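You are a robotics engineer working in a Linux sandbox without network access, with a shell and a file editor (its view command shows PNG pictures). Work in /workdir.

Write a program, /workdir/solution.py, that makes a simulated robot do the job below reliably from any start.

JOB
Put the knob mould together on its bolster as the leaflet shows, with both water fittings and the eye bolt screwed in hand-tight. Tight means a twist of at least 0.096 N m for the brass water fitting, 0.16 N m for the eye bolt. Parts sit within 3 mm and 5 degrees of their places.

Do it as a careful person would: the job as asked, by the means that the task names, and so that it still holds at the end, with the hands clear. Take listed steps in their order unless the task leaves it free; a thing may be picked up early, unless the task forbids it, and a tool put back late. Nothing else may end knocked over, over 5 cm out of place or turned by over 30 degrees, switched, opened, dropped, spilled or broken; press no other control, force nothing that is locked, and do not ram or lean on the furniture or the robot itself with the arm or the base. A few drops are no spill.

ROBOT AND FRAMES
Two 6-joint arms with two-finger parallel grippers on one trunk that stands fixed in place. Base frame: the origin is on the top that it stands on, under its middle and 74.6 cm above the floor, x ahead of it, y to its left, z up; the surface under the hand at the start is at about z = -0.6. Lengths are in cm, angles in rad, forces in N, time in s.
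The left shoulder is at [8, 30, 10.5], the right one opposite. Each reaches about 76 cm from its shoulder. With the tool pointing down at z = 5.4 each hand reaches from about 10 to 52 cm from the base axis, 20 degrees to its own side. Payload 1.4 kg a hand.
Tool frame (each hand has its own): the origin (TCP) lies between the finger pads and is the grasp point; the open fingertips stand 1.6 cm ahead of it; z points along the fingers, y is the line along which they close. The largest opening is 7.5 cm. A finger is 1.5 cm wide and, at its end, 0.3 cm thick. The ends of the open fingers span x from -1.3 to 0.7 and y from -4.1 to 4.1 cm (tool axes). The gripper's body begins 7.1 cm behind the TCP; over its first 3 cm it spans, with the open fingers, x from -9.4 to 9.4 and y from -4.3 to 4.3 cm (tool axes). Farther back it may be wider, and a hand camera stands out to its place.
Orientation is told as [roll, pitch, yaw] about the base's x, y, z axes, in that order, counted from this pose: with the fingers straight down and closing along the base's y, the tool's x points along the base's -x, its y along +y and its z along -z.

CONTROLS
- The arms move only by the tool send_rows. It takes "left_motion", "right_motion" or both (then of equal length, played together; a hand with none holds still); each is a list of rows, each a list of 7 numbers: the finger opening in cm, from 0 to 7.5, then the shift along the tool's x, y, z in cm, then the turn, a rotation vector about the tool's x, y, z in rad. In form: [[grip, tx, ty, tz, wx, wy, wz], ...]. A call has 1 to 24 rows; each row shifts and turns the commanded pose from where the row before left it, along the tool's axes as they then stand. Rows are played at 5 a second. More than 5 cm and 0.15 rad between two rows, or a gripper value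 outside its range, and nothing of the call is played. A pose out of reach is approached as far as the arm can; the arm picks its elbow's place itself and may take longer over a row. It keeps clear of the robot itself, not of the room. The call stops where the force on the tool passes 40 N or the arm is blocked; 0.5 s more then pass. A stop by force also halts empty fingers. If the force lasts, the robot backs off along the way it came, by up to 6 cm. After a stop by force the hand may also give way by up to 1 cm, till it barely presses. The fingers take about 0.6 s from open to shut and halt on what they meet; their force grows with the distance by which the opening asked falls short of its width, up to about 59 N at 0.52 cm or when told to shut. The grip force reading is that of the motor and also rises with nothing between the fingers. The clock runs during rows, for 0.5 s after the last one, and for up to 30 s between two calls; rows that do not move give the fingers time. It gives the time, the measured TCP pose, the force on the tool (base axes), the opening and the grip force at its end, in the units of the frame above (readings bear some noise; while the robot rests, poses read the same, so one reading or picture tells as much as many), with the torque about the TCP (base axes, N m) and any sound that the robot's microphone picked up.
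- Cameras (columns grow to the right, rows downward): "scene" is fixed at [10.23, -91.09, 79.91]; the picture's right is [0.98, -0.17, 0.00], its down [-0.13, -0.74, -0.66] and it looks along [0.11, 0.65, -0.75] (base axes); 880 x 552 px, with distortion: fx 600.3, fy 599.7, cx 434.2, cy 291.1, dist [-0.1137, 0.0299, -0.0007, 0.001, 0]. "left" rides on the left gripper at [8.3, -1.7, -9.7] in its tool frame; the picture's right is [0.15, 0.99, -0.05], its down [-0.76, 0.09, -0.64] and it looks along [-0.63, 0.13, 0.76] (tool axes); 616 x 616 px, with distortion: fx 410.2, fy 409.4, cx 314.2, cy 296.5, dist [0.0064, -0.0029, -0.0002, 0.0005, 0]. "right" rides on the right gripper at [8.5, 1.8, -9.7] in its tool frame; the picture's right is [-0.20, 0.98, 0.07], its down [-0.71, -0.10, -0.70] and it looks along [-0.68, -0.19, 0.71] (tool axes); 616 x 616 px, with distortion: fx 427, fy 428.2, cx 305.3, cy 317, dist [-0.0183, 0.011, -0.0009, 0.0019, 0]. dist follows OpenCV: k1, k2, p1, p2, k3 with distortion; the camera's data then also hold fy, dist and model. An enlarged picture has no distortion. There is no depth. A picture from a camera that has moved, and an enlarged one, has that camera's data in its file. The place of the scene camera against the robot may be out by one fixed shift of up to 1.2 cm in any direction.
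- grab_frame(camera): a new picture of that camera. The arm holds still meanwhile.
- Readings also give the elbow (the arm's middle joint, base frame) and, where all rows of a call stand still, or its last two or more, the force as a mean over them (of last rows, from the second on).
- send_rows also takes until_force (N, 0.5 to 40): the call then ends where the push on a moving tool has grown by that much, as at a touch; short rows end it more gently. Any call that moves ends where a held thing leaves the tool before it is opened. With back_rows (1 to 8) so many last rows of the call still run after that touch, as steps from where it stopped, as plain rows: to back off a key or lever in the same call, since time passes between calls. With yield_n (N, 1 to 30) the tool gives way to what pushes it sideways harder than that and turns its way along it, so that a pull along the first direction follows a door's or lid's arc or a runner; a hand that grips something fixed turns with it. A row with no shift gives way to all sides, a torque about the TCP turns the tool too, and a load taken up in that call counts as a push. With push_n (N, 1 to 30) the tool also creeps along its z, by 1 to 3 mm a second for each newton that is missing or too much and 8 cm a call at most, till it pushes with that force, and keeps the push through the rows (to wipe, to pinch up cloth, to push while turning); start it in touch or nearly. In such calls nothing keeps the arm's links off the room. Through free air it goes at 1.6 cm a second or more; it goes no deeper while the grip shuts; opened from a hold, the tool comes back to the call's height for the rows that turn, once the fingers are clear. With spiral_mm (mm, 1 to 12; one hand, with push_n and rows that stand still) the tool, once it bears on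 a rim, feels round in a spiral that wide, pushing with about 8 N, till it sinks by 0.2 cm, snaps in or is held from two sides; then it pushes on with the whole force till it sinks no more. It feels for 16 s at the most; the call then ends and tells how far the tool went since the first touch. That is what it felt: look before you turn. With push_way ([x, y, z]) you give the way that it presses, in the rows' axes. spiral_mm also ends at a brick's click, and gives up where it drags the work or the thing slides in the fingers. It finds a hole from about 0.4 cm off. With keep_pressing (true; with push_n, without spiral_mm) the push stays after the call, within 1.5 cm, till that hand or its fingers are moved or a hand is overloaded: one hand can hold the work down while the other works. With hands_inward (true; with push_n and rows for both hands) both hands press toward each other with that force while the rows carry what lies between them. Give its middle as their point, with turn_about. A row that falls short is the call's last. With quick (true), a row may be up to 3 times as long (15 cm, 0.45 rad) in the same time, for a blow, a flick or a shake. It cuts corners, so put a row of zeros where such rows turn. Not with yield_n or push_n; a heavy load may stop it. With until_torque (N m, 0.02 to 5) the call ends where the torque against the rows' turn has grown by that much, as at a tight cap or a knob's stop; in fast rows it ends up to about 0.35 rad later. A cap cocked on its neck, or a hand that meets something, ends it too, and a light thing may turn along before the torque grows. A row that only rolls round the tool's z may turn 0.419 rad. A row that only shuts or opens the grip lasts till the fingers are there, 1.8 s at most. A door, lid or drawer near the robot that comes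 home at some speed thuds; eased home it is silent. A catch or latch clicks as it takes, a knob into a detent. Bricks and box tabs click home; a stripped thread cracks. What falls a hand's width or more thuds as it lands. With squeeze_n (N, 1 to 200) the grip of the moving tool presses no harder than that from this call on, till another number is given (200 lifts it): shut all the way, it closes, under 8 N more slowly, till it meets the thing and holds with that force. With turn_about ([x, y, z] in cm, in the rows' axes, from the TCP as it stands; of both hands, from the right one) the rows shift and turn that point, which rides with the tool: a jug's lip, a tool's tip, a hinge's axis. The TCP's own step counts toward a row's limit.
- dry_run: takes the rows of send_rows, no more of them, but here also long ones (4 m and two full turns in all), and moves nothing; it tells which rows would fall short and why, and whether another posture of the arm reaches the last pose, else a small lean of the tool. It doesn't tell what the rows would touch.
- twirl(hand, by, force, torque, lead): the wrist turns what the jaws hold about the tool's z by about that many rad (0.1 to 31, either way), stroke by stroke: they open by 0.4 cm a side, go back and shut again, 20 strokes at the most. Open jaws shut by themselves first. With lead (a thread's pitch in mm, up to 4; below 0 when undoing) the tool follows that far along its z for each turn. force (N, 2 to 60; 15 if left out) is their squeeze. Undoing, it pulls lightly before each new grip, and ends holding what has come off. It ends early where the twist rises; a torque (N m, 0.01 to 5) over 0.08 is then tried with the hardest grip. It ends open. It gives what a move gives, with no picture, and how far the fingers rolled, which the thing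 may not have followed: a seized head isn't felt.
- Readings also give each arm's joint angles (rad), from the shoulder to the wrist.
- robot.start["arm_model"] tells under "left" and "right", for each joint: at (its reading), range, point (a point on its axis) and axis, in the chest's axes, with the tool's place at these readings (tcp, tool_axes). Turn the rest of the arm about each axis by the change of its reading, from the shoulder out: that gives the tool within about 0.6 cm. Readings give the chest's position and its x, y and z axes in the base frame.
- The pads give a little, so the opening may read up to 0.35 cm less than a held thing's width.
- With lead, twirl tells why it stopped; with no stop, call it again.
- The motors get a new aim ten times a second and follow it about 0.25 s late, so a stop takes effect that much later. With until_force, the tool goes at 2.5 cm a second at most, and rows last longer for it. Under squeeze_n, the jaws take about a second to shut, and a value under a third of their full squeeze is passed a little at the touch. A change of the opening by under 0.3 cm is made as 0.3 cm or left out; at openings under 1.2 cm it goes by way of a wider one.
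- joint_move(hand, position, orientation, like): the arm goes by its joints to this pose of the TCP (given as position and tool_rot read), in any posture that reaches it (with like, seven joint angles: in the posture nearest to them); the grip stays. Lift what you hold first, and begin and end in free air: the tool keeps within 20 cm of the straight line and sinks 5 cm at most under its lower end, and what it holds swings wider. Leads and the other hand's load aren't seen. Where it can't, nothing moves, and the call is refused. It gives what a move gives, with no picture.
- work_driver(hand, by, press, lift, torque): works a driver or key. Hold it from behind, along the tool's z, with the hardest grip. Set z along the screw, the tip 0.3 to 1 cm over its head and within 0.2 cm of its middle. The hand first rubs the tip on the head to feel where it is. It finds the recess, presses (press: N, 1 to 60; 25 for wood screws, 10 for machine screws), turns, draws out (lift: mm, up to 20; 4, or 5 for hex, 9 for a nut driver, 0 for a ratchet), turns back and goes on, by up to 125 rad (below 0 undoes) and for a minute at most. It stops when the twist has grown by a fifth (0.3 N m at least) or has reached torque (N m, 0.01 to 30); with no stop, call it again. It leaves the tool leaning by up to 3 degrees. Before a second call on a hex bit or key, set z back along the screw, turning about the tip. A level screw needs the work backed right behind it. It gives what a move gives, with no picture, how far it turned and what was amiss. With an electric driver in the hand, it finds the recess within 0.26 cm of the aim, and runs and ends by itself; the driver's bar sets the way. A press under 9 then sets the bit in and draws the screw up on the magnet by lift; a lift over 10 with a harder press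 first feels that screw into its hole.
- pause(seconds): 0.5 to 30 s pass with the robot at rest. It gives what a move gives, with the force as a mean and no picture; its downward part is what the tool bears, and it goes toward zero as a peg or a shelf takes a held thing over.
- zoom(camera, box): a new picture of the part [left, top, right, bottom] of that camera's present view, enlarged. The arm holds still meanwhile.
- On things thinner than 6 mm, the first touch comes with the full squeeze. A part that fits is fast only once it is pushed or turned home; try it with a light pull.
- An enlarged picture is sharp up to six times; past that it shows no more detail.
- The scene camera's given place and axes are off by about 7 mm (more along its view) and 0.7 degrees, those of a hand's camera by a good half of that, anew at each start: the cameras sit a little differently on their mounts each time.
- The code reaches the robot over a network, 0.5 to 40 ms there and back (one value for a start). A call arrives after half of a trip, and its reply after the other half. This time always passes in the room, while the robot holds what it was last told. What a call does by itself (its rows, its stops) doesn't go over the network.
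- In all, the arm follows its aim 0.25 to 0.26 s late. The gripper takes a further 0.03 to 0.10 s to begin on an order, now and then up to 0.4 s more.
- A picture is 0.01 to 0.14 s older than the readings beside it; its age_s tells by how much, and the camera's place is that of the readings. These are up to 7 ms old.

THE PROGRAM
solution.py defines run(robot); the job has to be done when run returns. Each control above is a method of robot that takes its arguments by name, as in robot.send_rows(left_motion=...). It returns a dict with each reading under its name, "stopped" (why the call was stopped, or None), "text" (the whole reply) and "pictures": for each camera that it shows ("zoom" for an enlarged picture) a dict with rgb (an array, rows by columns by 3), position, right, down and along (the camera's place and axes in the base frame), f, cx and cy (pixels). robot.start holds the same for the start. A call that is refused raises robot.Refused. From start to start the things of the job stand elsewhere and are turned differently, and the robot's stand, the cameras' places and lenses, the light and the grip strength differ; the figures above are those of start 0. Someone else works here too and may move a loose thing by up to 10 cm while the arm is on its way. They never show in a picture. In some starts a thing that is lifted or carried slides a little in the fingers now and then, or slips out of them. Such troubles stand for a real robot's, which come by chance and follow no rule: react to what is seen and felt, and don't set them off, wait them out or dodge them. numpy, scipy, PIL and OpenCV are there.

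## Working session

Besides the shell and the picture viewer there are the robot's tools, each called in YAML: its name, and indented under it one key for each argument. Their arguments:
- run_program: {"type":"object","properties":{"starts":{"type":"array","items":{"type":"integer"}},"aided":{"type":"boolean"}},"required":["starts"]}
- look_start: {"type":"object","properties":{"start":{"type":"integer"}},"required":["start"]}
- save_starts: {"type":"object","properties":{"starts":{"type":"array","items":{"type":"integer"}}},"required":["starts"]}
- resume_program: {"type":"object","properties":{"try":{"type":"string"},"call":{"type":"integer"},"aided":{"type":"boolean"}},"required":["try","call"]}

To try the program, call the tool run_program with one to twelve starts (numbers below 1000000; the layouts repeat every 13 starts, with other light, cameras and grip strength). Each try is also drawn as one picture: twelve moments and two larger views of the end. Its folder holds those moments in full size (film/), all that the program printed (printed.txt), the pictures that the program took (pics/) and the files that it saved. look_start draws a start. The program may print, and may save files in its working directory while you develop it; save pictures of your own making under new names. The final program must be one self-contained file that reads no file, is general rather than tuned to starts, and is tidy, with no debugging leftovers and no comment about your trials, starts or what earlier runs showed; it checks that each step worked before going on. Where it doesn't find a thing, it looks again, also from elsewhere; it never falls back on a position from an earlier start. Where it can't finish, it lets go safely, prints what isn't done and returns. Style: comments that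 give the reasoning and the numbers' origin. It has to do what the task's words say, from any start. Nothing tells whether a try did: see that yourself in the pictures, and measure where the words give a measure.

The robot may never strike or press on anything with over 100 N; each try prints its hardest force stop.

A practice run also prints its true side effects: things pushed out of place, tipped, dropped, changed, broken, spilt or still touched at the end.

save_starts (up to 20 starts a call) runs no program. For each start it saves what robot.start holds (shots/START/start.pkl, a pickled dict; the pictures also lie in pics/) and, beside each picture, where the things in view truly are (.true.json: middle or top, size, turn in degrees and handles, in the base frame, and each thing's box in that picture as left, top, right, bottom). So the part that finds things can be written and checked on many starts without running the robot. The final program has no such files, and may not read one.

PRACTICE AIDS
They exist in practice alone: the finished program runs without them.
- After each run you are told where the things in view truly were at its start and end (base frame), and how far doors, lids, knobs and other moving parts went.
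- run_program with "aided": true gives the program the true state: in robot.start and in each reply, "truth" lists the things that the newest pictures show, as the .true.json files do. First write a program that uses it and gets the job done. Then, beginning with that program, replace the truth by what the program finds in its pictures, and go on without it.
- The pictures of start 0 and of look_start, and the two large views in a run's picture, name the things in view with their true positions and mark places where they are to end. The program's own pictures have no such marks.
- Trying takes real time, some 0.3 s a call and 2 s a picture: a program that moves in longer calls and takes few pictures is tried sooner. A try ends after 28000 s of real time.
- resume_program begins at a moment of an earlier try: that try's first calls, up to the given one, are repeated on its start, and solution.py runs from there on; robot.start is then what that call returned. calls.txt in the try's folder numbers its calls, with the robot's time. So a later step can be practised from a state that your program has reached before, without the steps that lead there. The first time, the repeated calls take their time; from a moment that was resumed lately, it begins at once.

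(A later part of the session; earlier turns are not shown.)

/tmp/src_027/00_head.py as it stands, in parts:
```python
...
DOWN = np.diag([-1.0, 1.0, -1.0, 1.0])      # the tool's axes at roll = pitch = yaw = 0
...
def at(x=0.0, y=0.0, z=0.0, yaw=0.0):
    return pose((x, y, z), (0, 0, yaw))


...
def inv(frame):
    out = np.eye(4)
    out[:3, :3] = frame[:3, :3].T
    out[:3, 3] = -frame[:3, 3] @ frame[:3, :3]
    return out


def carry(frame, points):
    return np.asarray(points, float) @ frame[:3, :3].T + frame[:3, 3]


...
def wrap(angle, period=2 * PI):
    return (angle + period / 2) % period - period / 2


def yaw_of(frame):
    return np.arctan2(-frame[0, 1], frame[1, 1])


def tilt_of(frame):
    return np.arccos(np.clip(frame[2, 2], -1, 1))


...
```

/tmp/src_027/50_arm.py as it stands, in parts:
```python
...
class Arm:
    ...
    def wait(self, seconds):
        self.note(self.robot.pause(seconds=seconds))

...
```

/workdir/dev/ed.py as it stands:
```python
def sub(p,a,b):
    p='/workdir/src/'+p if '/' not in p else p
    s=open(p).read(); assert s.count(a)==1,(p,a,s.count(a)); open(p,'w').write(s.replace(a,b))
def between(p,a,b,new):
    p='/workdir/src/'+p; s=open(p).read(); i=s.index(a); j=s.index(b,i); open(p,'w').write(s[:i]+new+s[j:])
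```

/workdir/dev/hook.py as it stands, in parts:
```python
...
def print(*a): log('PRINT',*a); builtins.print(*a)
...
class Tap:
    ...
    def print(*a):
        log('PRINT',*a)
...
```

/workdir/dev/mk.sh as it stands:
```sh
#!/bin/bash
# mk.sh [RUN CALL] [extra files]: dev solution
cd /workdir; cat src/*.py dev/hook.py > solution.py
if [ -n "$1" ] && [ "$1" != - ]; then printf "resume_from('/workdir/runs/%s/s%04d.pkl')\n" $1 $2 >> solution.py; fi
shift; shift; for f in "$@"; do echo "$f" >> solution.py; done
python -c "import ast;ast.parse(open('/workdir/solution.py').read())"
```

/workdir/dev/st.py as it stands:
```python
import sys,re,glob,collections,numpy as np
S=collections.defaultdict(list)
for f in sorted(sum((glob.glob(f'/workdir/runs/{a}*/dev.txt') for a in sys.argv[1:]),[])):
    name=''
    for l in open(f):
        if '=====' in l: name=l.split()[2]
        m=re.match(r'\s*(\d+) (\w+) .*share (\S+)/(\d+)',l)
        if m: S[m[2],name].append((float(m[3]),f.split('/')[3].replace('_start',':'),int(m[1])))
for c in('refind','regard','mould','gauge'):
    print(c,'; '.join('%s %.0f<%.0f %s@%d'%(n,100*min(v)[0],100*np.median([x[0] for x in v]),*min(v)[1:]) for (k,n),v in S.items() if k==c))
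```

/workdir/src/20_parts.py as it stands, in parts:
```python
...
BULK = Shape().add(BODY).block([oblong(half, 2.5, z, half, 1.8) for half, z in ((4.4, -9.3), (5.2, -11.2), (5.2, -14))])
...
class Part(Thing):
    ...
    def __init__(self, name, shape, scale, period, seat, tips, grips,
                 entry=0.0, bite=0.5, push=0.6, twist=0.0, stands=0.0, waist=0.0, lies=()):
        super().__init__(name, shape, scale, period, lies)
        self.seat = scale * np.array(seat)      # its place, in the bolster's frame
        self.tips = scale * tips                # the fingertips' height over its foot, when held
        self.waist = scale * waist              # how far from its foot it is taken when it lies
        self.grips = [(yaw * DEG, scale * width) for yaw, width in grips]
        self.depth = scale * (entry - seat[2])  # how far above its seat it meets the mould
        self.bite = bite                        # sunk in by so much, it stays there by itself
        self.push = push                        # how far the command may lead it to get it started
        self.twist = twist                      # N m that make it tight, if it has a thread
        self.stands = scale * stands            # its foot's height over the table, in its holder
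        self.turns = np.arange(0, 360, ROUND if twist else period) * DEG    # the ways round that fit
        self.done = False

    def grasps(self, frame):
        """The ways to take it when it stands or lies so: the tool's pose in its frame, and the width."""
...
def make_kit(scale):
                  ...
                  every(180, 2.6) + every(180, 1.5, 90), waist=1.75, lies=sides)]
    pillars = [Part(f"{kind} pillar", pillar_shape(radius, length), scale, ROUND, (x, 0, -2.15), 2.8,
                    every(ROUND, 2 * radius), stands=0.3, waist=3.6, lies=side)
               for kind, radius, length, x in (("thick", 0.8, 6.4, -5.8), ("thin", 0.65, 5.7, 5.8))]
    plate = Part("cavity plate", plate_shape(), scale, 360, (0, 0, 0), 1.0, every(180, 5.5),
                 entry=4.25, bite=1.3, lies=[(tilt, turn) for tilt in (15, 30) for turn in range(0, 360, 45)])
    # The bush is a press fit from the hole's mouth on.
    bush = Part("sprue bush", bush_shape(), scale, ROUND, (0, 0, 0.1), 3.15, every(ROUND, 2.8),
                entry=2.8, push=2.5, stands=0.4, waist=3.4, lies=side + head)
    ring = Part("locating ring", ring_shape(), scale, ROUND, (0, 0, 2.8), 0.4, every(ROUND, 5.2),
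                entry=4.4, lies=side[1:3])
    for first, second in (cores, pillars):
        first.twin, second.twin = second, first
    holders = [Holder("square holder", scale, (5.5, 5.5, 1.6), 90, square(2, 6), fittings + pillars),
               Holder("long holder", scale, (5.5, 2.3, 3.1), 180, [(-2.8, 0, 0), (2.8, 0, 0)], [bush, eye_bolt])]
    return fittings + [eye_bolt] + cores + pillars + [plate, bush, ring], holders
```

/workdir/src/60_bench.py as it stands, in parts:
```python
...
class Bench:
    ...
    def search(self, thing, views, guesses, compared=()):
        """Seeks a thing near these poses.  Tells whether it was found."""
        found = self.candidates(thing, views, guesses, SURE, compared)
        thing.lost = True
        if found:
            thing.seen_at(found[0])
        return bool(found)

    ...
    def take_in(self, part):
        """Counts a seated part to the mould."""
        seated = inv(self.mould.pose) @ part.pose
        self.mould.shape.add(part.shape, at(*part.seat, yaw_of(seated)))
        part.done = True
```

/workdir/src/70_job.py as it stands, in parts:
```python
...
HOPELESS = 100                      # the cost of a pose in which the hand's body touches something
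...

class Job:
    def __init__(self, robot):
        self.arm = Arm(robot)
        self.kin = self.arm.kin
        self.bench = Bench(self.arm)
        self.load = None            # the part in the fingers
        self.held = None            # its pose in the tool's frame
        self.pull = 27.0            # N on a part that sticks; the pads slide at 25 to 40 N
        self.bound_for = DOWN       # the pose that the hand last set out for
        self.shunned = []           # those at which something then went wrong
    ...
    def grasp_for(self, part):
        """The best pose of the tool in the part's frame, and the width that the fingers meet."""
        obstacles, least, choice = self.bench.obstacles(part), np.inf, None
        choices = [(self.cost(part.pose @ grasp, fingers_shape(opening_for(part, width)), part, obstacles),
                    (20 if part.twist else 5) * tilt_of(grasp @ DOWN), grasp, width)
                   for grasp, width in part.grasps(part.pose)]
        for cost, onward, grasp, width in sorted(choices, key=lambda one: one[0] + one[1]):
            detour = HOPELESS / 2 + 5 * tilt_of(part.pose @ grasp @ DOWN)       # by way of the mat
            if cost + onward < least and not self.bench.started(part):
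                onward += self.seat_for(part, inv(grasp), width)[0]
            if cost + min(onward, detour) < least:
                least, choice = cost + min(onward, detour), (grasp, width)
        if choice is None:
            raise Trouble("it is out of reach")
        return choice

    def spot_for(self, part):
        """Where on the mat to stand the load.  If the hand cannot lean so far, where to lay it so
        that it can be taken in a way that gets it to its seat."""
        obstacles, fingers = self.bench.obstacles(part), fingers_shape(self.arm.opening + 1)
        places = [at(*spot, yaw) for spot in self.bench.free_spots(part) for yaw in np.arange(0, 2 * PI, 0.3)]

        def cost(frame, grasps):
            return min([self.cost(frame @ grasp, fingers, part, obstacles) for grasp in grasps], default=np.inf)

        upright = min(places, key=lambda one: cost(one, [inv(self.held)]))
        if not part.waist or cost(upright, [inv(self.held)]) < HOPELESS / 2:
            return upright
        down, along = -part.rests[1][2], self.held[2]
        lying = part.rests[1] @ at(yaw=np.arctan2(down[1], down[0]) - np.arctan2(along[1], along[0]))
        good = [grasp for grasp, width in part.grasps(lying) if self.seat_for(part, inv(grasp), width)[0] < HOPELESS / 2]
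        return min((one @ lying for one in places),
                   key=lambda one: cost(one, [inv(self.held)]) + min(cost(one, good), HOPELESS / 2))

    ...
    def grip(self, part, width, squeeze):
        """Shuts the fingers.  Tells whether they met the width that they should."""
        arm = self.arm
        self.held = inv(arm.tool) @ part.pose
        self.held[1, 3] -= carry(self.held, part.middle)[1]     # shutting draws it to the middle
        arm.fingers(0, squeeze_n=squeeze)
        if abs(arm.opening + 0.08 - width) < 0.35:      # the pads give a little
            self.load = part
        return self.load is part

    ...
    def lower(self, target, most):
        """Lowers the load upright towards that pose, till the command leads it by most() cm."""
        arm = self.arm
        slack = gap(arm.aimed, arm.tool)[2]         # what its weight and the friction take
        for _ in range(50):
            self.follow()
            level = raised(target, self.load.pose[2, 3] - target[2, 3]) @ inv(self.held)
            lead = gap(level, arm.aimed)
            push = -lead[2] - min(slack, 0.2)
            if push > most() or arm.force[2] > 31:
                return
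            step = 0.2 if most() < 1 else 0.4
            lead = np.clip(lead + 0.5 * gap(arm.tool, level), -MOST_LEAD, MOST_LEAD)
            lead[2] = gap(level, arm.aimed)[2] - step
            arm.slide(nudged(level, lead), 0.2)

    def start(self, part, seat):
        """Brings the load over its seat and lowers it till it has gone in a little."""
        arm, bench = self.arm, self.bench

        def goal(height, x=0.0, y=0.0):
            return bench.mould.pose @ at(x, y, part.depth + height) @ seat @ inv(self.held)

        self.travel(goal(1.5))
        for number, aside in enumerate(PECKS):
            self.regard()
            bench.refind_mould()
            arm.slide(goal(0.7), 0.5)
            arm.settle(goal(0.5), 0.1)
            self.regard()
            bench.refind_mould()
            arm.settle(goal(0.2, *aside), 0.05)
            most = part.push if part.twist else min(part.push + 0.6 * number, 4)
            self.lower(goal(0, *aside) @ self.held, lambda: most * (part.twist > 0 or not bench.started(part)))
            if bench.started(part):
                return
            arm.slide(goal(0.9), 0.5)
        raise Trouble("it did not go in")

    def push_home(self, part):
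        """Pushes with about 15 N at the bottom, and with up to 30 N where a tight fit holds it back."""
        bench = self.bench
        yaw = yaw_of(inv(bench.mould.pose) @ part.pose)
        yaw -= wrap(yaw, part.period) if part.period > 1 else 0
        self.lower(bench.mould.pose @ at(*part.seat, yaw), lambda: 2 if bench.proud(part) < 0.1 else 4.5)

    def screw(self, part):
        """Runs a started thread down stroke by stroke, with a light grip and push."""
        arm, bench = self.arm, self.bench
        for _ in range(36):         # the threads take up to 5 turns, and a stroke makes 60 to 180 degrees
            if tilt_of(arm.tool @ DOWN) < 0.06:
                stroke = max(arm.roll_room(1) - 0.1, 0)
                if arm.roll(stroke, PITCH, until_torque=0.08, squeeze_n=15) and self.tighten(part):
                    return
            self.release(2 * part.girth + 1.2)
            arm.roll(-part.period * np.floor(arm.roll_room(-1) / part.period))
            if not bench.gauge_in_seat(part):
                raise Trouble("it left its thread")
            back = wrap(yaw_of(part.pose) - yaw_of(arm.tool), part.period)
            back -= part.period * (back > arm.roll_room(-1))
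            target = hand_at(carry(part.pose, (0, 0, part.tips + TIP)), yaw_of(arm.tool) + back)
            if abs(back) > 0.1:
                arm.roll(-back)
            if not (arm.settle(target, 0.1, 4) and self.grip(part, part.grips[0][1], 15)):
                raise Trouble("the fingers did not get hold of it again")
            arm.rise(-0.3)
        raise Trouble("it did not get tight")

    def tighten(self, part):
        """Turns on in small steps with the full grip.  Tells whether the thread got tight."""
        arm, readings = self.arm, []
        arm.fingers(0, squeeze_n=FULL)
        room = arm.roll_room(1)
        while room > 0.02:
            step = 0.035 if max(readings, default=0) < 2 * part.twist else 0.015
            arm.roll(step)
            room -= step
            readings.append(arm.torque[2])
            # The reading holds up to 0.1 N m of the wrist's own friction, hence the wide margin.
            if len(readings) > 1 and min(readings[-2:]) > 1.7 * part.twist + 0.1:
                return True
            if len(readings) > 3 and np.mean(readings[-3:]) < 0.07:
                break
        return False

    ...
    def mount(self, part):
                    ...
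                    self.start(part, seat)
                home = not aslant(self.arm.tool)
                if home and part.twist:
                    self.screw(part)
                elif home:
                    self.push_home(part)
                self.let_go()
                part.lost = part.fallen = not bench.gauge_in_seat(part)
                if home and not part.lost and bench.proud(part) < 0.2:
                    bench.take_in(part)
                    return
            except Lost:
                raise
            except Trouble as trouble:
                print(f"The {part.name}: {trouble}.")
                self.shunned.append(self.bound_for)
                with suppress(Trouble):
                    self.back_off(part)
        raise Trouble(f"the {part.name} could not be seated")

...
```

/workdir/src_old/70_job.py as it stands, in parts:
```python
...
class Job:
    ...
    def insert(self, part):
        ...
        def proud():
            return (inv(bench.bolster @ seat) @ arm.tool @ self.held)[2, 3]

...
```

```bash
cd /workdir && cat > /tmp/e.py <<'EOF'
import sys; sys.path.insert(0,'dev')
from ed import *
J='70_job.py'
sub(J,'''class Job:
''','''def can_stand(grasp):
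    """Whether a part held so can be stood on the mat, with the hand clear of it."""
    return carry(grasp, np.vstack(BULK.corners))[:, 2].min() > 0.4


class Job:
''')
sub(J,"detour = HOPELESS / 2 + 5 * tilt_of(part.pose @ grasp @ DOWN)       # by way of the mat",
"detour = HOPELESS / 2 + 5 * tilt_of(part.pose @ grasp @ DOWN) - 10 * can_stand(grasp)   # by way of the mat")
sub(J,'''        return min((one @ lying for one in places),''','''        good = good or [grasp for grasp, _ in part.grasps(lying) if can_stand(grasp)]
        return min((one @ lying for one in places),''')
EOF
python /tmp/e.py && cd dev && (python p1.py 026_start18 5 3 4 & python p1.py 026_start20 5 3 4; wait); for r in 021_start0 021_start3 021_start8 026_start18 026_start20; do grep -h " grasp " ../runs/$r/dev.txt | grep -o "lean [0-9.]*" | tr '\n' ' '; echo; done; for r in 021_start0 021_start3 021_start8; do python p1.py $r 1 | cut -c1-30 | tr '\n' '|'; echo; done
```

```text
round co 18s g0.00 c0 | g1.57 LAY40 g0.96 c1 | g1.54! LAY40 g0.96 c1 | g1.57 LAY39 g1.06 c4 | g1.14 LAY41 g0.96 c1
round co 24s g0.20 c0 | g1.57 LAY31 g1.06 c5 | g1.56 LAY36 g0.96 c2 | g1.01 c3 | g1.56 LAY36 g0.96 c2
oblong c 14s g0.10 c0 | g1.64 LAY41 g0.69 UP40 g0.00 c1 | g0.69 UP40 g0.00 c1 | g1.56 LAY40 g0.96 UP40 g0.10 c0 | g1.91 LAY40 g0.96 UP40 g0.10 c0
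oblong c 9s g0.10 c0 | g0.64 UP36 g0.00 c0 | g1.57 LAY31 g1.06 c5 | g0.69 UP36 g0.00 c0 | g0.69 UP36 g0.00 c0
lean 0.00 lean 0.00 lean 0.00 lean 0.00 lean 0.10 lean 0.10 lean 0.00 lean 0.00 lean 0.00 lean 0.00 lean 0.30 
lean 0.00 lean 0.00 lean 0.00 lean 0.00 lean 0.10 lean 0.00 lean 0.00 lean 0.00 lean 0.00 lean 0.00 
lean 0.00 lean 0.00 lean 0.00 lean 0.00 lean 0.00 lean 0.00 lean 0.00 lean 0.00 lean 0.00 lean 0.00 lean 0.00 lean 0.00 
lean 0.00 lean 0.00 lean 0.00 lean 0.20 lean 0.10 lean 0.00 lean 0.00 lean 0.20 lean 0.00 lean 0.00 
lean 0.00 lean 0.00 lean 0.00 lean 0.00 lean 0.10 lean 0.00 lean 0.00 lean 0.00 lean 0.00 lean 0.30 
IN water 0s g0.00 c0|OUT wate 0s g0.00 c0|eye bolt 0s g0.00 c0|round co 0s g0.00 c0|oblong c 0s g0.10 c0|thick pi 1s g0.00 c0|thin pil 1s g0.00 c0|cavity p 0s g0.00 c3|sprue bu 1s g0.00 c0|locating 1s g0.00 c0|
IN water 0s g0.00 c0|OUT wate 0s g0.00 c0|eye bolt 0s g0.00 c0|round co 0s g0.00 c0|oblong c 0s g0.10 c0|thick pi 1s g0.00 c0|thin pil 1s g0.00 c1|cavity p 0s g0.00 c3|sprue bu 1s g0.00 c0|locating 1s g0.00 c0|
IN water 0s g0.00 c0|OUT wate 0s g0.00 c0|eye bolt 0s g0.00 c0|round co 1s g0.00 c0|oblong c 0s g0.00 c0|thick pi 1s g0.00 c0|thin pil 2s g0.00 c1|cavity p 0s g0.00 c6|sprue bu 1s g0.00 c0|locating 1s g0.00 c0|
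```

```bash
cd /workdir && dev/mk.sh && rm -rf /tmp/src_028 && cp -r src /tmp/src_028 && free -m | head -2
```

```text
               total        used        free      shared  buff/cache   available
Mem:            3984         373        3108          13         741        3611
```

run_program:
  starts: [100,101,102,103,104,105]

```text
start 100: the program ran to its end; ended at 1371 s after 1071 calls; force stops 0; side effects: none; picture: runs/028_start100/film.png
truly, at the start (base frame, cm): thick guide pillar middle [30.0, -5.7, 3.2], turned -85.0 degrees; thin guide pillar middle [23.7, -6.3, 2.8], turned -85.0 degrees; round knob core middle [35.9, 1.8, 1.5], turned -98.0 degrees; oblong cap core middle [38.6, -5.7, 1.5], turned 35.0 degrees; cavity plate middle [17.0, -37.5, 1.0], turned -90.0 degrees; sprue bush middle [35.3, -36.8, 2.2], turned -85.0 degrees; locating ring middle [26.0, -51.8, 0.2], turned -73.0 degrees; brass water fitting middle [29.4, 0.6, 2.1], turned -85.0 degrees; brass water fitting middle [23.1, 0.0, 2.1], turned -85.0 degrees; eye bolt middle [35.8, -42.6, 4.3], turned -85.0 degrees; crate middle [39.9, 31.2, 3.3], turned -13.0 degrees; crate middle [69.5, 31.3, 5.1], turned -83.0 degrees; crate middle [49.3, -71.1, 3.3], turned -8.0 degrees; mould bolster middle [34.1, -22.9, 1.4], turned -80.0 degrees
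truly, at the end (base frame, cm): thick guide pillar middle [33.1, -16.9, 4.3], turned -62.0 degrees; thin guide pillar middle [35.1, -29.0, 3.9], turned 159.0 degrees; cavity plate middle [34.1, -22.9, 4.7], turned -81.0 degrees; sprue bush middle [34.1, -22.9, 5.8], turned -63.0 degrees; locating ring middle [34.0, -22.9, 6.8], turned -4.0 degrees; brass water fitting middle [29.5, -29.1, 4.1], turned -38.0 degrees; brass water fitting middle [27.8, -18.7, 4.1], turned 2.0 degrees; eye bolt middle [39.5, -22.0, 4.7], turned 9.0 degrees; crate middle [39.9, 31.2, 3.3], turned -13.0 degrees; mould bolster middle [34.1, -22.9, 1.4], turned -80.0 degrees; crate middle [69.5, 31.3, 5.1], turned -83.0 degrees; leaflet middle [63.0, -17.9, 12.1], turned -69.0 degrees
The mould is put together.

start 101: the program ran to its end; ended at 1597 s after 957 calls; force stops 0; side effects: none; picture: runs/028_start101/film.png
truly, at the start (base frame, cm): thick guide pillar middle [24.1, -5.4, 3.5], turned -84.0 degrees; thin guide pillar middle [30.2, -4.7, 3.1], turned -84.0 degrees; round knob core middle [44.5, 4.1, 1.8], turned -64.0 degrees; oblong cap core middle [42.4, -1.6, 1.8], turned 43.0 degrees; cavity plate middle [19.5, -42.7, 1.3], turned -101.0 degrees; sprue bush middle [35.9, -35.9, 2.5], turned -84.0 degrees; locating ring middle [32.3, -51.6, 0.6], turned -92.0 degrees; brass water fitting middle [29.5, 1.3, 2.3], turned -84.0 degrees; brass water fitting middle [23.5, 0.7, 2.3], turned -84.0 degrees; eye bolt middle [36.5, -41.6, 4.5], turned -84.0 degrees; crate middle [37.4, 36.7, 3.6], turned 3.0 degrees; crate middle [67.5, 29.1, 5.9], turned -84.0 degrees; crate middle [46.4, -71.5, 3.6], turned -22.0 degrees; mould bolster middle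 [34.5, -22.5, 1.7], turned -88.0 degrees
truly, at the end (base frame, cm): thick guide pillar middle [34.3, -16.6, 4.5], turned -58.0 degrees; thin guide pillar middle [34.7, -28.4, 4.1], turned 151.0 degrees; cavity plate middle [34.5, -22.5, 4.9], turned -88.0 degrees; sprue bush middle [34.5, -22.5, 5.8], turned -71.0 degrees; locating ring middle [34.5, -22.5, 7.0], turned -152.0 degrees; brass water fitting middle [29.4, -27.8, 4.3], turned -68.0 degrees; brass water fitting middle [29.0, -17.7, 4.3], turned -48.0 degrees; eye bolt middle [39.8, -22.3, 4.9], turned 77.0 degrees; crate middle [37.4, 36.7, 3.6], turned 3.0 degrees; mould bolster middle [34.5, -22.5, 1.7], turned -88.0 degrees; crate middle [67.5, 29.1, 5.9], turned -84.0 degrees; leaflet middle [59.9, -25.6, 12.3], turned -77.0 degrees
The mould is put together.

start 102: the program ran to its end; ended at 1371 s after 926 calls; force stops 0; side effects: none; picture: runs/028_start102/film.png
truly, at the start (base frame, cm): thick guide pillar middle [29.7, -2.6, 2.9], turned -84.0 degrees; thin guide pillar middle [23.7, -3.2, 2.5], turned -84.0 degrees; round knob core middle [35.4, -3.1, 1.3], turned -74.0 degrees; oblong cap core middle [33.6, 6.5, 1.3], turned 21.0 degrees; cavity plate middle [26.4, -40.5, 0.8], turned -84.0 degrees; sprue bush middle [35.7, -33.7, 1.9], turned -84.0 degrees; locating ring middle [43.3, -40.3, 0.0], turned -89.0 degrees; brass water fitting middle [29.0, 3.4, 1.8], turned -84.0 degrees; brass water fitting middle [23.0, 2.8, 1.8], turned -84.0 degrees; eye bolt middle [36.4, -39.3, 3.9], turned -84.0 degrees; crate middle [37.8, 36.3, 2.9], turned 11.0 degrees; mould bolster middle [33.0, -18.3, 1.1], turned -84.0 degrees; leaflet middle [51.0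, -12.0, 12.3], turned -84.0 degrees; crate middle [68.1, 38.1, 4.9], turned -80.0 degrees; crate middle [45.0, -68.2, 2.9], turned -7.0 degrees
truly, at the end (base frame, cm): thick guide pillar middle [32.3, -12.5, 3.9], turned -44.0 degrees; thin guide pillar middle [33.6, -24.1, 3.5], turned 153.0 degrees; cavity plate middle [33.0, -18.3, 4.3], turned -83.0 degrees; sprue bush middle [33.0, -18.3, 5.2], turned -59.0 degrees; locating ring middle [33.0, -18.3, 6.4], turned -24.0 degrees; brass water fitting middle [28.3, -23.9, 3.7], turned -113.0 degrees; brass water fitting middle [27.2, -13.9, 3.7], turned -33.0 degrees; eye bolt middle [38.2, -17.7, 4.4], turned -137.0 degrees; crate middle [37.8, 36.3, 2.9], turned 11.0 degrees; mould bolster middle [33.0, -18.3, 1.1], turned -84.0 degrees; leaflet middle [51.1, -11.9, 12.3], turned -84.0 degrees; crate middle [68.1, 38.1, 4.9], turned -80.0 degrees
The cavity plate: it is not seen in the fingers.
The cavity plate: stopped in row 1 (right hand): the held thing left the tool; the commanded pose is now the measured one.
The mould is put together.

start 103: the program ran to its end; ended at 1493 s after 1014 calls; force stops 0; side effects: none; picture: runs/028_start103/film.png
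truly, at the start (base frame, cm): thick guide pillar middle [19.1, -9.7, 2.8], turned -92.0 degrees; thin guide pillar middle [24.9, -9.9, 2.5], turned -92.0 degrees; round knob core middle [32.8, -6.3, 1.3], turned -97.0 degrees; oblong cap core middle [32.5, -13.2, 1.3], turned 39.0 degrees; cavity plate middle [11.5, -49.0, 0.8], turned -73.0 degrees; sprue bush middle [26.5, -41.8, 1.9], turned -92.0 degrees; locating ring middle [34.0, -54.5, 0.1], turned -82.0 degrees; brass water fitting middle [25.1, -4.1, 1.8], turned -92.0 degrees; brass water fitting middle [19.3, -3.9, 1.8], turned -92.0 degrees; eye bolt middle [26.3, -47.3, 3.8], turned -92.0 degrees; crate middle [38.5, 29.6, 3.2], turned -4.0 degrees; crate middle [31.6, -76.6, 3.2], turned 9.0 degrees; crate middle [66.8, 22.5, 5.6], turned -104.0 degrees; mould bolster middle [26.9, -26.7, 1.1], turned -98.0 degrees
truly, at the end (base frame, cm): thick guide pillar middle [27.7, -21.1, 3.8], turned -88.0 degrees; thin guide pillar middle [26.1, -32.2, 3.4], turned 121.0 degrees; cavity plate middle [26.9, -26.6, 4.2], turned -98.0 degrees; sprue bush middle [26.9, -26.6, 5.0], turned -39.0 degrees; locating ring middle [26.9, -26.6, 6.2], turned -72.0 degrees; brass water fitting middle [22.6, -21.1, 3.6], turned 116.0 degrees; brass water fitting middle [21.2, -30.7, 3.6], turned -4.0 degrees; eye bolt middle [31.9, -27.4, 4.2], turned -167.0 degrees; crate middle [38.5, 29.6, 3.2], turned -4.0 degrees; mould bolster middle [26.9, -26.7, 1.1], turned -98.0 degrees; crate middle [66.8, 22.5, 5.6], turned -104.0 degrees; leaflet middle [55.4, -17.0, 12.4], turned -78.0 degrees
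The mould is put together.

start 104: the program ran to its end; ended at 1398 s after 1042 calls; force stops 0; side effects: none; picture: runs/028_start104/film.png
truly, at the start (base frame, cm): thick guide pillar middle [24.6, -10.4, 2.8], turned -93.0 degrees; thin guide pillar middle [18.7, -10.0, 2.5], turned -93.0 degrees; round knob core middle [33.1, -11.0, 1.2], turned -67.0 degrees; oblong cap core middle [32.7, -5.7, 1.2], turned -13.0 degrees; cavity plate middle [14.7, -46.6, 0.8], turned -108.0 degrees; sprue bush middle [25.4, -42.3, 1.9], turned -93.0 degrees; locating ring middle [27.5, -60.2, 0.0], turned -118.0 degrees; brass water fitting middle [24.9, -4.5, 1.7], turned -93.0 degrees; brass water fitting middle [19.1, -4.2, 1.7], turned -93.0 degrees; eye bolt middle [25.1, -47.8, 3.8], turned -93.0 degrees; crate middle [39.3, 27.3, 2.7], turned -4.0 degrees; leaflet middle [52.1, -35.6, 11.8], turned -72.0 degrees; mould bolster middle [25.6, -28.5, 1.1], turned -92.0 degrees; crate middle [69.4, 20.1, 5.8], turned -91.0 degrees
truly, at the end (base frame, cm): thick guide pillar middle [25.9, -22.9, 3.8], turned -52.0 degrees; thin guide pillar middle [25.4, -34.2, 3.4], turned 105.0 degrees; cavity plate middle [25.7, -28.5, 4.2], turned -92.0 degrees; sprue bush middle [25.7, -28.5, 5.0], turned -53.0 degrees; locating ring middle [25.6, -28.5, 6.2], turned -159.0 degrees; brass water fitting middle [20.8, -23.5, 3.6], turned 109.0 degrees; brass water fitting middle [20.4, -33.2, 3.6], turned 69.0 degrees; eye bolt middle [30.7, -28.7, 4.2], turned -75.0 degrees; crate middle [39.3, 27.3, 2.7], turned -4.0 degrees; mould bolster middle [25.7, -28.5, 1.1], turned -92.0 degrees; leaflet middle [52.1, -35.6, 11.8], turned -72.0 degrees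; crate middle [69.4, 20.1, 5.8], turned -91.0 degrees
The mould is put together.

start 105: the program ran to its end; ended at 1381 s after 1051 calls; force stops 0; side effects: none; picture: runs/028_start105/film.png
truly, at the start (base frame, cm): thick guide pillar middle [25.8, -5.3, 2.9], turned -89.0 degrees; thin guide pillar middle [19.4, -5.4, 2.5], turned -89.0 degrees; round knob core middle [38.3, -2.0, 1.2], turned -85.0 degrees; oblong cap core middle [32.3, 0.2, 1.2], turned -36.0 degrees; cavity plate middle [19.6, -45.5, 0.7], turned -83.0 degrees; sprue bush middle [28.5, -36.6, 1.9], turned -89.0 degrees; locating ring middle [29.4, -50.0, -0.1], turned -76.0 degrees; brass water fitting middle [25.7, 1.1, 1.7], turned -89.0 degrees; brass water fitting middle [19.4, 1.0, 1.7], turned -89.0 degrees; eye bolt middle [28.6, -42.6, 4.0], turned -89.0 degrees; crate middle [37.2, 32.1, 2.7], turned -7.0 degrees; crate middle [34.4, -74.8, 2.7], turned -11.0 degrees; crate middle [65.4, 29.8, 5.2], turned -100.0 degrees; mould bolster middle [27.3, -21.1, 1.0], turned -89.0 degrees
truly, at the end (base frame, cm): thick guide pillar middle [27.2, -14.9, 4.0], turned -59.0 degrees; thin guide pillar middle [27.4, -27.2, 3.6], turned 140.0 degrees; cavity plate middle [27.3, -21.1, 4.4], turned -89.0 degrees; sprue bush middle [27.3, -21.1, 5.3], turned -53.0 degrees; locating ring middle [27.3, -21.1, 6.6], turned -15.0 degrees; brass water fitting middle [21.8, -26.5, 3.8], turned 96.0 degrees; brass water fitting middle [21.7, -15.8, 3.8], turned 76.0 degrees; eye bolt middle [32.9, -21.0, 4.4], turned 139.0 degrees; crate middle [37.2, 32.1, 2.7], turned -7.0 degrees; mould bolster middle [27.3, -21.1, 1.0], turned -89.0 degrees; crate middle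 [65.4, 29.8, 5.2], turned -100.0 degrees; leaflet middle [56.6, -29.1, 12.7], turned -88.0 degrees
The mould is put together.
```

```bash
cd /workdir && ls runs/028_start100 | grep -v "^d0\|^d1\|^s0" && awk '/===== sprue/,/===== locating/' runs/028_start100/dev.txt | cut -c1-200 | tail -42; for s in 100 101 102 103 104 105; do grep -h "DONE" runs/028_start$s/dev.txt | sed 's/\[ */[/' | awk '{for(i=1;i<=NF;i++) if($i ~ /^\[/){printf "%s %s | ", $3, $(i+2); break}}'; echo; done
```

```text
calls.txt
dev.txt
film
film.png
fits.pkl
log.pkl
pics
printed.txt
s1017.pkl
solution.py
views.pkl
 960 -- lower
 961     at [ 0.043 -0.001  0.159 -0.005 -0.003 -2.759] lead [-0.083 -0.08  -1.03  -0.001 -0.001 -0.004] F [ 1.7 -0.5  3.2] M 0.0 2.81 
 962     at [-0.037  0.017  0.157 -0.001  0.009 -2.761] lead [-0.053 -0.132 -1.428 -0.003  0.006 -0.003] F [3.  0.4 4.5] M 0.0 2.81 
 963     at [-0.027  0.015  0.127 -0.001  0.009 -2.761] lead [-0.044 -0.135 -1.798 -0.004  0.009 -0.003] F [ 1.2 -0.2  8.3] M -0.01 2.81 
 964     at [ 0.104  0.065  0.083 -0.     0.026 -2.764] lead [-0.05  -0.004 -2.154 -0.01   0.024  0.   ] F [ 2.  -0.4 10. ] M -0.03 2.81 
 965     at [-0.011  0.1    0.035  0.003  0.026 -2.76 ] lead [-0.062 -0.071 -2.505 -0.011  0.033 -0.002] F [-0.2 -0.6 11.8] M 0.01 2.81 
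 965 -- let_go
 970 mould [ 0.004  0.011  0.024 -0.001  0.    -0.001] share 0.45/949
 971 gauge True 0.21 share 0.61/172
 971 -- take
 971 grasp [ 0.25   0.228  1.739  1.163  1.559 -0.024] lean 0.00 2.968272255160768
 971 -- travel
 974 refind None [-0.018 -0.023 -0.022  0.001  0.008  0.025] share 0.62/174
 977 refind None [ 0.    -0.07   0.001  0.     0.    -0.01 ] share 0.56/174
 985 grip True 2.81 2.97 53.7
 985 -- push_home
 985 -- lower
 986     at [ 0.071 -0.031  0.176 -0.005 -0.004 -2.777] lead [-0.023 -0.12  -1.001  0.001 -0.002 -0.005] F [ 0.3 -0.6  1.6] M 0.0 2.81 
 987     at [ 0.102 -0.009  0.155 -0.005 -0.001 -2.779] lead [-0.041 -0.048 -1.381 -0.001 -0.002 -0.004] F [1.7 0.6 5.6] M -0.03 2.81 
 988     at [-0.007  0.041  0.144  0.002  0.016 -2.779] lead [-0.021 -0.108 -1.769 -0.002  0.01  -0.004] F [3.6 0.  7. ] M -0.02 2.81 
 989     at [ 0.03   0.067  0.101 -0.     0.024 -2.783] lead [-0.021 -0.059 -2.125 -0.007  0.021  0.   ] F [ 0.9 -0.2  9. ] M -0.05 2.81 
 990     at [ 0.012  0.052  0.052  0.001  0.024 -2.781] lead [ 0.    -0.055 -2.476 -0.009  0.029  0.   ] F [-0.8 -0.5  8.5] M 0.04 2.81 
 990 -- let_go
 995 mould [ 0.006  0.006 -0.013  0.001 -0.     0.001] share 0.48/987
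 996 gauge True 0.20 share 0.58/172
 996 -- take
 996 grasp [ 0.252  0.228  1.739  1.162  1.562 -0.017] lean 0.00 2.968272255160768
 996 -- travel
 999 refind None [-0.009 -0.03  -0.025  0.003  0.01   0.028] share 0.62/174
1002 refind None [ 0.002 -0.064  0.04   0.     0.    -0.002] share 0.56/174
1007 grip True 2.81 2.97 53.8
1007 -- push_home
1007 -- lower
1008     at [ 0.     0.077  0.163 -0.009 -0.    -2.774] lead [-0.09  -0.075 -1.138 -0.004  0.001 -0.005] F [ 1.6 -0.4  2.6] M 0.0 2.81 
1009     at [-0.025  0.119  0.14  -0.003  0.016 -2.776] lead [-0.112 -0.097 -1.515 -0.007  0.013 -0.003] F [2.7 0.  4.5] M 0.0 2.81 
1010     at [-0.036  0.111  0.12  -0.003  0.016 -2.776] lead [-0.135 -0.114 -1.895 -0.01   0.018 -0.002] F [ 1.  -0.6  6.8] M 0.05 2.81 
1011     at [-0.005  0.097  0.098 -0.003  0.023 -2.776] lead [-0.132 -0.087 -2.273 -0.015  0.028 -0.001] F [-0.4  0.   7.4] M -0.01 2.81 
1011 -- let_go
1016 mould [-0.022 -0.046  0.015  0.002  0.    -0.002] share 0.43/968
1017 gauge True 0.19 share 0.60/172
1017 DONE sprue bush [-0.011 -0.009  0.186  0.003  0.004 -2.796] None
1017 ===== locating ring clock 1321.3 cpu 190
IN 0.005 | OUT 0.033 | eye -0.005 | round -0.002 | oblong 0.037 | thick 0.032 | thin -0.009 | cavity 0.042 | sprue 0.186 | locating -0.006 | 
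IN -0.003 | OUT 0.01 | eye 0.037 | round 0.023 | oblong 0.031 | thick 0.012 | thin 0.002 | cavity 0.014 | sprue 0.024 | locating 0.012 | 
IN 0.01 | OUT 0.013 | eye -0.023 | round 0.031 | oblong 0.028 | thick -0.02 | thin 0.01 | cavity 0.023 | sprue 0.037 | locating 0.025 | 
IN -0.004 | OUT 0.008 | eye 0.021 | round 0.009 | oblong 0.022 | thick -0.022 | thin -0.031 | cavity 0.022 | sprue 0.042 | locating 0.026 | 
IN 0.022 | OUT -0.004 | eye 0.011 | round 0.009 | oblong 0.034 | thick 0.009 | thin -0.021 | cavity 0.023 | sprue 0.026 | locating 0.016 | 
IN 0.005 | OUT 0.026 | eye 0.006 | round 0.002 | oblong 0.035 | thick 0.005 | thin -0. | cavity 0.027 | sprue 0.019 | locating 0.026 | 
```

```bash
cd /workdir && awk '/===== cavity/,/===== sprue/' runs/028_start102/dev.txt | grep -v "    at" | cut -c1-220 | head -60
```

```text
 736 ===== cavity plate clock 1110.0 cpu 180
 736 -- take
 736 grasp [-0.629  0.01   2.246  0.852  1.595  0.829] lean 0.00 5.5565078490966915
 736 -- travel
 741 refind None [-0.008 -0.102  0.067  0.     0.    -0.005] share 0.54/304
 744 refind None [ 0.014 -0.017  0.018  0.     0.    -0.001] share 0.56/304
 747 grip True 5.51 5.56 59.8
 747 -- lift
 748     lift 3.66 lead 0.67 F -6 5.51
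 749     lift 5.83 lead 0.06 F -0 4.62
 750 !! regard it is not seen in the fingers
 750 PRINT The cavity plate: it is not seen in the fingers.
 750 -- back_off
 750 -- lift
 751    [send_rows] ['stopped in row 1 (right hand): the held thing left the tool; the commanded pose is now the measured one']
 751 !! play stopped in row 1 (right hand): the held thing left the tool; the commanded pose is now the measured one
 751 !! lift stopped in row 1 (right hand): the held thing left the tool; the commanded pose is now the measured one
 751 PRINT The cavity plate: stopped in row 1 (right hand): the held thing left the tool; the commanded pose is now the measured one.
 751 -- back_off
 754 LOCATE cavity plate
 771 cands [(24.7, -40.3, 0.8, 0)] 1 
 777 cands [(24.5, -40.4, 0.8, 0)] 1 None
 777 search cavity plate [ 24.518 -40.429  -0.621   0.      0.     -1.465]
 777 -- take
 777 grasp [-0.315 -0.207  2.436  0.881  1.585 -2.002] lean 0.00 5.5565078490966915
 777 -- travel
 781 refind None [ 0.02  -0.124 -0.001  0.     0.     0.001] share 0.57/302
 783 refind None [-0.069 -0.015  0.002  0.     0.    -0.002] share 0.56/312
 786 grip True 5.51 5.56 60.2
 786 -- lift
 787     lift 3.69 lead 0.90 F -6 5.51
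 788     lift 5.19 lead 0.93 F -5 5.51
 789 regard [-0.03  -0.018 -0.024  0.001  0.001 -0.003] share 0.56/283 op 5.51
 789 -- start
 789 -- travel
 792 regard [-0.001 -0.003  0.001  0.001 -0.    -0.   ] share 0.59/283 op 5.51
 793 mould [-0.069 -0.341  0.081 -0.005 -0.001  0.001] share 0.55/296
 798 regard [ 0.001  0.002  0.001 -0.001  0.    -0.   ] share 0.59/283 op 5.51
 799 mould [ 0.097 -0.069  0.048  0.     0.    -0.002] share 0.56/356
 803 -- lower
 813 -- push_home
 813 -- lower
 826 -- let_go
 831 mould [ 0.019  0.126 -0.035  0.005 -0.001  0.002] share 0.48/496
 832 gauge True 0.02 share 0.52/268
 832 DONE cavity plate [ 0.041  0.004  0.023  0.001  0.002 -0.   ] None
 832 ===== sprue bush clock 1275.5 cpu 369
```

View /workdir/runs/028_start100/film.png

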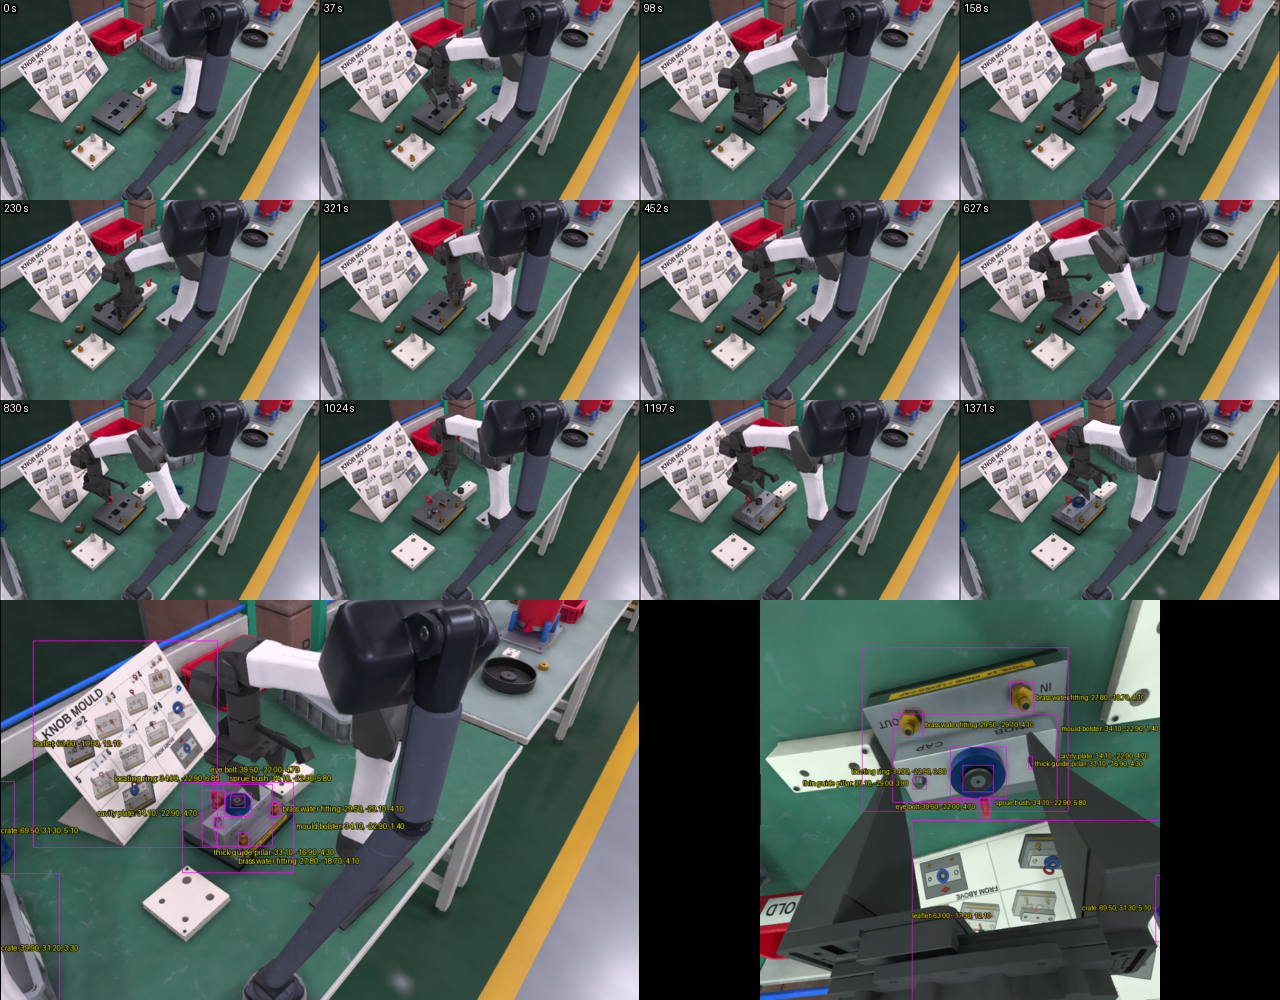

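```bash
cd /workdir && for s in 100 103; do awk '/===== sprue/,/===== locating/' runs/028_start$s/dev.txt | python -c "
import sys,re
for l in sys.stdin:
    v=[float(x) for x in re.findall(r'-?\d+\.\d*',l)]
    if ' at [' in l: print('%.2f/%.1f/%.0f'%(v[2],v[8],v[14]),end=' ')
    elif 'gauge' in l or 'push_home' in l: print(l.strip())
"; done; for s in 100 101 102 103 104 105; do grep -c -- "-- take" runs/028_start$s/dev.txt; done; python dev/st.py 028
```

```text
3.57/-0.0/-1 3.35/0.0/-0 3.36/0.0/-1 3.09/0.0/-1 2.78/-0.1/-0 2.70/-0.4/4 2.67/-0.7/4 2.65/-1.1/6 2.62/-1.5/8 2.29/-1.6/7 818 -- push_home
2.27/-1.9/9 2.25/-2.3/12 2.14/-2.6/14 1.95/-2.8/14 1.88/-3.2/17 1.68/-3.4/18 1.32/-3.4/16 0.95/-3.4/18 0.43/-3.3/17 0.08/-3.4/16 834 gauge True 0.25 share 0.58/172
843 -- push_home
0.16/-0.9/5 0.14/-1.3/5 0.11/-1.6/10 0.08/-2.0/10 0.06/-2.4/14 854 gauge True 0.24 share 0.55/172
864 -- push_home
0.19/-1.1/4 0.16/-1.4/8 0.13/-1.8/8 0.10/-2.2/12 0.09/-2.6/13 875 gauge True 0.23 share 0.55/172
885 -- push_home
0.16/-1.1/7 0.14/-1.5/7 0.12/-1.8/10 0.10/-2.2/13 895 gauge True 0.23 share 0.55/172
904 -- push_home
0.25/-1.1/4 0.23/-1.5/8 0.21/-1.9/9 0.17/-2.2/10 0.13/-2.6/13 0.12/-3.0/14 0.09/-3.4/16 917 gauge True 0.22 share 0.62/172
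932 -- push_home
0.23/-1.0/3 0.20/-1.4/6 0.16/-1.7/7 0.15/-2.1/7 0.13/-2.5/13 0.11/-2.9/15 0.09/-3.3/17 945 gauge True 0.21 share 0.55/172
960 -- push_home
0.16/-1.0/3 0.16/-1.4/4 0.13/-1.8/8 0.08/-2.2/10 0.04/-2.5/12 971 gauge True 0.21 share 0.61/172
985 -- push_home
0.18/-1.0/2 0.15/-1.4/6 0.14/-1.8/7 0.10/-2.1/9 0.05/-2.5/8 996 gauge True 0.20 share 0.58/172
1007 -- push_home
0.16/-1.1/3 0.14/-1.5/4 0.12/-1.9/7 0.10/-2.3/7 1017 gauge True 0.19 share 0.60/172
3.65/-0.3/-1 2.98/-0.1/-1 2.81/-0.1/1 2.46/-0.2/1 2.43/-0.5/3 2.41/-0.9/7 2.39/-1.3/8 2.07/-1.4/10 951 -- push_home
2.00/-1.7/13 1.78/-1.9/13 1.73/-2.2/17 1.59/-2.5/18 1.14/-2.4/18 0.73/-2.4/17 0.31/-2.4/17 -0.10/-2.4/17 965 gauge True 0.04 share 0.67/174
18
10
11
10
10
10
refind IN 57<60 028:101@39; OUT 56<60 028:105@179; eye 49<66 028:104@501; round 44<54 028:105@697; oblong 52<62 028:105@748; thick 57<68 028:104@800; thin 70<76 028:101@756; cavity 43<51 028:104@900; sprue 50<62 028:100@860; locating 66<74 028:101@918
regard IN 47<54 028:101@52; OUT 45<55 028:101@198; eye 56<70 028:104@510; round 55<67 028:104@718; oblong 62<72 028:103@726; thick 69<78 028:101@721; thin 73<82 028:104@869; cavity 45<56 028:104@919; sprue 55<61 028:104@965; locating 66<78 028:101@924
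mould IN 47<66 028:104@208; OUT 50<60 028:101@208; eye 49<63 028:104@703; round 47<56 028:104@724; oblong 48<53 028:104@770; thick 51<55 028:104@821; thin 48<55 028:104@870; cavity 41<51 028:104@915; sprue 37<46 028:104@970; locating 38<44 028:104@1015
gauge IN 43<54 028:104@163; OUT 40<55 028:102@260; eye 43<57 028:105@591; round 63<70 028:104@750; oblong 56<70 028:104@796; thick 55<60 028:101@751; thin 60<65 028:104@895; cavity 38<42 028:104@948; sprue 55<58 028:100@854; locating 76<82 028:105@1049
```

```bash
cd /workdir && cat > /tmp/e.py <<'EOF'
import sys; sys.path.insert(0,'dev')
from ed import *
J='70_job.py'; P='20_parts.py'
sub(P,"entry=0.0, bite=0.5, push=0.6, twist=0.0,","entry=0.0, bite=0.5, snug=False, twist=0.0,")
sub(P,"        self.push = push                        # how far the command may lead it to get it started\n",
      "        self.snug = snug                        # it goes home only under a firm push\n")
sub(P,"entry=2.8, push=2.5,","entry=2.8, snug=True,")
sub(J,"most = part.push if part.twist else min(part.push + 0.6 * number, 4)",
      "most = 0.6 if part.twist else min(0.6 * (number + 1) + 1.9 * part.snug, 4)")
between(J,"    def push_home(self","    def screw(self",'''    def push_home(self, part):
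        """Pushes with about 15 N at the bottom, and with 30 N where the fit holds it back.  Under
        such a push the hand gives by 2 mm and more, so its height does not tell that it is home."""
        bench = self.bench
        yaw = yaw_of(inv(bench.mould.pose) @ part.pose)
        yaw -= wrap(yaw, part.period) if part.period > 1 else 0
        self.lower(bench.mould.pose @ at(*part.seat, yaw), lambda: 6 if part.snug or bench.proud(part) > 0.1 else 2)

''')
sub(J,"if push > most() or arm.force[2] > 31:","if push > most() or arm.force[2] > 29:")
sub(J,'''                if home and not part.lost and bench.proud(part) < 0.2:
                    bench.take_in(part)
                    return
''','''                if home and not part.lost:
                    if bench.proud(part) < 0.17:
                        bench.take_in(part)
                        return
                    part.snug = True
''')
sub(J,'''        arm = self.arm
        if self.load and arm.opening > 0.3:
''','''        arm = self.arm
        arm.wait(1)                 # fingers that have lost their load take so long to shut
        if self.load and arm.opening > 0.3:
''')
EOF
python /tmp/e.py; cat runs/028_start*/dev.txt | grep "   \[" | sed 's/^ *[0-9]* *//; s/row [0-9]*/row/g; s/[0-9.]\+/N/g' | sort | uniq -c | cut -c1-250; for s in 100 101 102 103 104 105; do python - <<EOF
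import re
prev=None;out=[];mx=0
for l in open('/workdir/runs/028_start$s/dev.txt'):
    m=re.search(r' M (\S+)',l)
    if m: mx=max(mx,float(m[1]))
    if 'DONE' in l and len(out)<3: out.append(mx); mx=0
print($s,out)
EOF
done
```

```text
      1 [send_rows] ['stopped in row (right hand): the held thing left the tool; the commanded pose is now the measured one']
     19 [send_rows] ['stopped in row (right hand): the torque grew by the amount asked; the commanded pose is now the measured one']
100 [0.4, 0.54, 0.87]
101 [0.31, 0.47, 0.61]
102 [0.41, 0.34, 0.49]
103 [0.41, 0.55, 0.43]
104 [0.35, 0.41, 0.48]
105 [0.47, 0.41, 0.55]
```

```bash
cd /workdir && cat > dev/tq.py <<'EOF'
import re,sys,glob
for f in sorted(glob.glob(f'/workdir/runs/{sys.argv[1]}*/dev.txt')):
    out=[];k=0
    for l in open(f):
        m=re.search(r' M (\S+)',l)
        if m: out.append('%.0f'%(100*float(m[1]))+('*' if 'True' in l else ''))
        if '-- tighten' in l: out.append('T')
        if '-- let_go' in l and k<3: print(f[-11:-8],k,' '.join(out[-16:])); k+=1; out=[]
EOF
python dev/tq.py 028
```

```text
100 0 5 3 5 3 -12* T -12 12 13 9 12 15 13 16 40 38
100 1 5 -1 -8* T -2 3 11 13 9 13 13 19 15 14 35 54
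100 2 19 17 22 26 27 24 26 33 31 29 31 27 35 36 48 87
101 0 -2 16 7 14 12 21 16 15 14 12 14 13 19 23 31 31
101 1 -10* T -3 15 8 9 12 21 22 19 15 11 17 21 47 40
101 2 5 25 22 29 30 33 30 1 -20* T -11 0 22 22 54 61
102 0 3 -6 -13* T -9 6 10 11 14 17 16 17 16 18 34 41
102 1 0 7 1 -10* T -5 5 14 17 15 14 21 21 22 29 34
102 2 -6 10 11 11 16 15 25 22 25 26 28 28 31 31 49 47
103 0 -2 -10* T -2 8 11 12 10 12 16 13 17 15 14 41 37
103 1 1 0 -14* T -4 11 3 12 18 13 13 18 14 21 29 55
103 2 T -13 4 19 20 20 23 22 29 30 32 28 25 28 39 43
104 0 -4 15 8 14 14 22 15 14 16 20 21 17 10 22 35 35
104 1 15 12 14 19 11 23 23 9 13 16 15 19 16 10 39 41
104 2 17 21 22 22 23 23 28 33 26 34 30 30 34 25 40 48
105 0 7 13 18 13 20 15 14 10 11 16 16 15 17 22 39 47
105 1 8 -2 -12* T -5 5 13 18 12 10 12 18 13 15 34 41
105 2 20 17 18 20 19 23 26 24 35 32 24 33 34 34 50 55
```

```bash
cd /workdir && cat > /tmp/e.py <<'EOF'
import sys; sys.path.insert(0,'dev')
from ed import *
J='70_job.py'
sub(J,'''        arm, readings = self.arm, []
''','''        arm, readings = self.arm, [0.0]
        # The reading holds up to 0.1 N m of the wrist's own friction, hence the wide margin.
        enough = 1.7 * part.twist + 0.1
''')
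sub(J,"max(readings, default=0)","max(readings)")
sub(J,'''            # The reading holds up to 0.1 N m of the wrist's own friction, hence the wide margin.
            if len(readings) > 1 and min(readings[-2:]) > 1.7 * part.twist + 0.1:
                return True
            if len(readings) > 3 and''','''            if min(readings[-2:]) > enough or readings[-1] > enough + 0.08:     # beyond one reading's noise
                return True
            if len(readings) > 4 and''')
EOF
python /tmp/e.py; dev/mk.sh - - "drop_test(['OUT','eye','round','oblong','thick','thin','sprue'],upto=9)"; rm -rf /tmp/src_029; cp -r src /tmp/src_029
```

```text
(no output)
```

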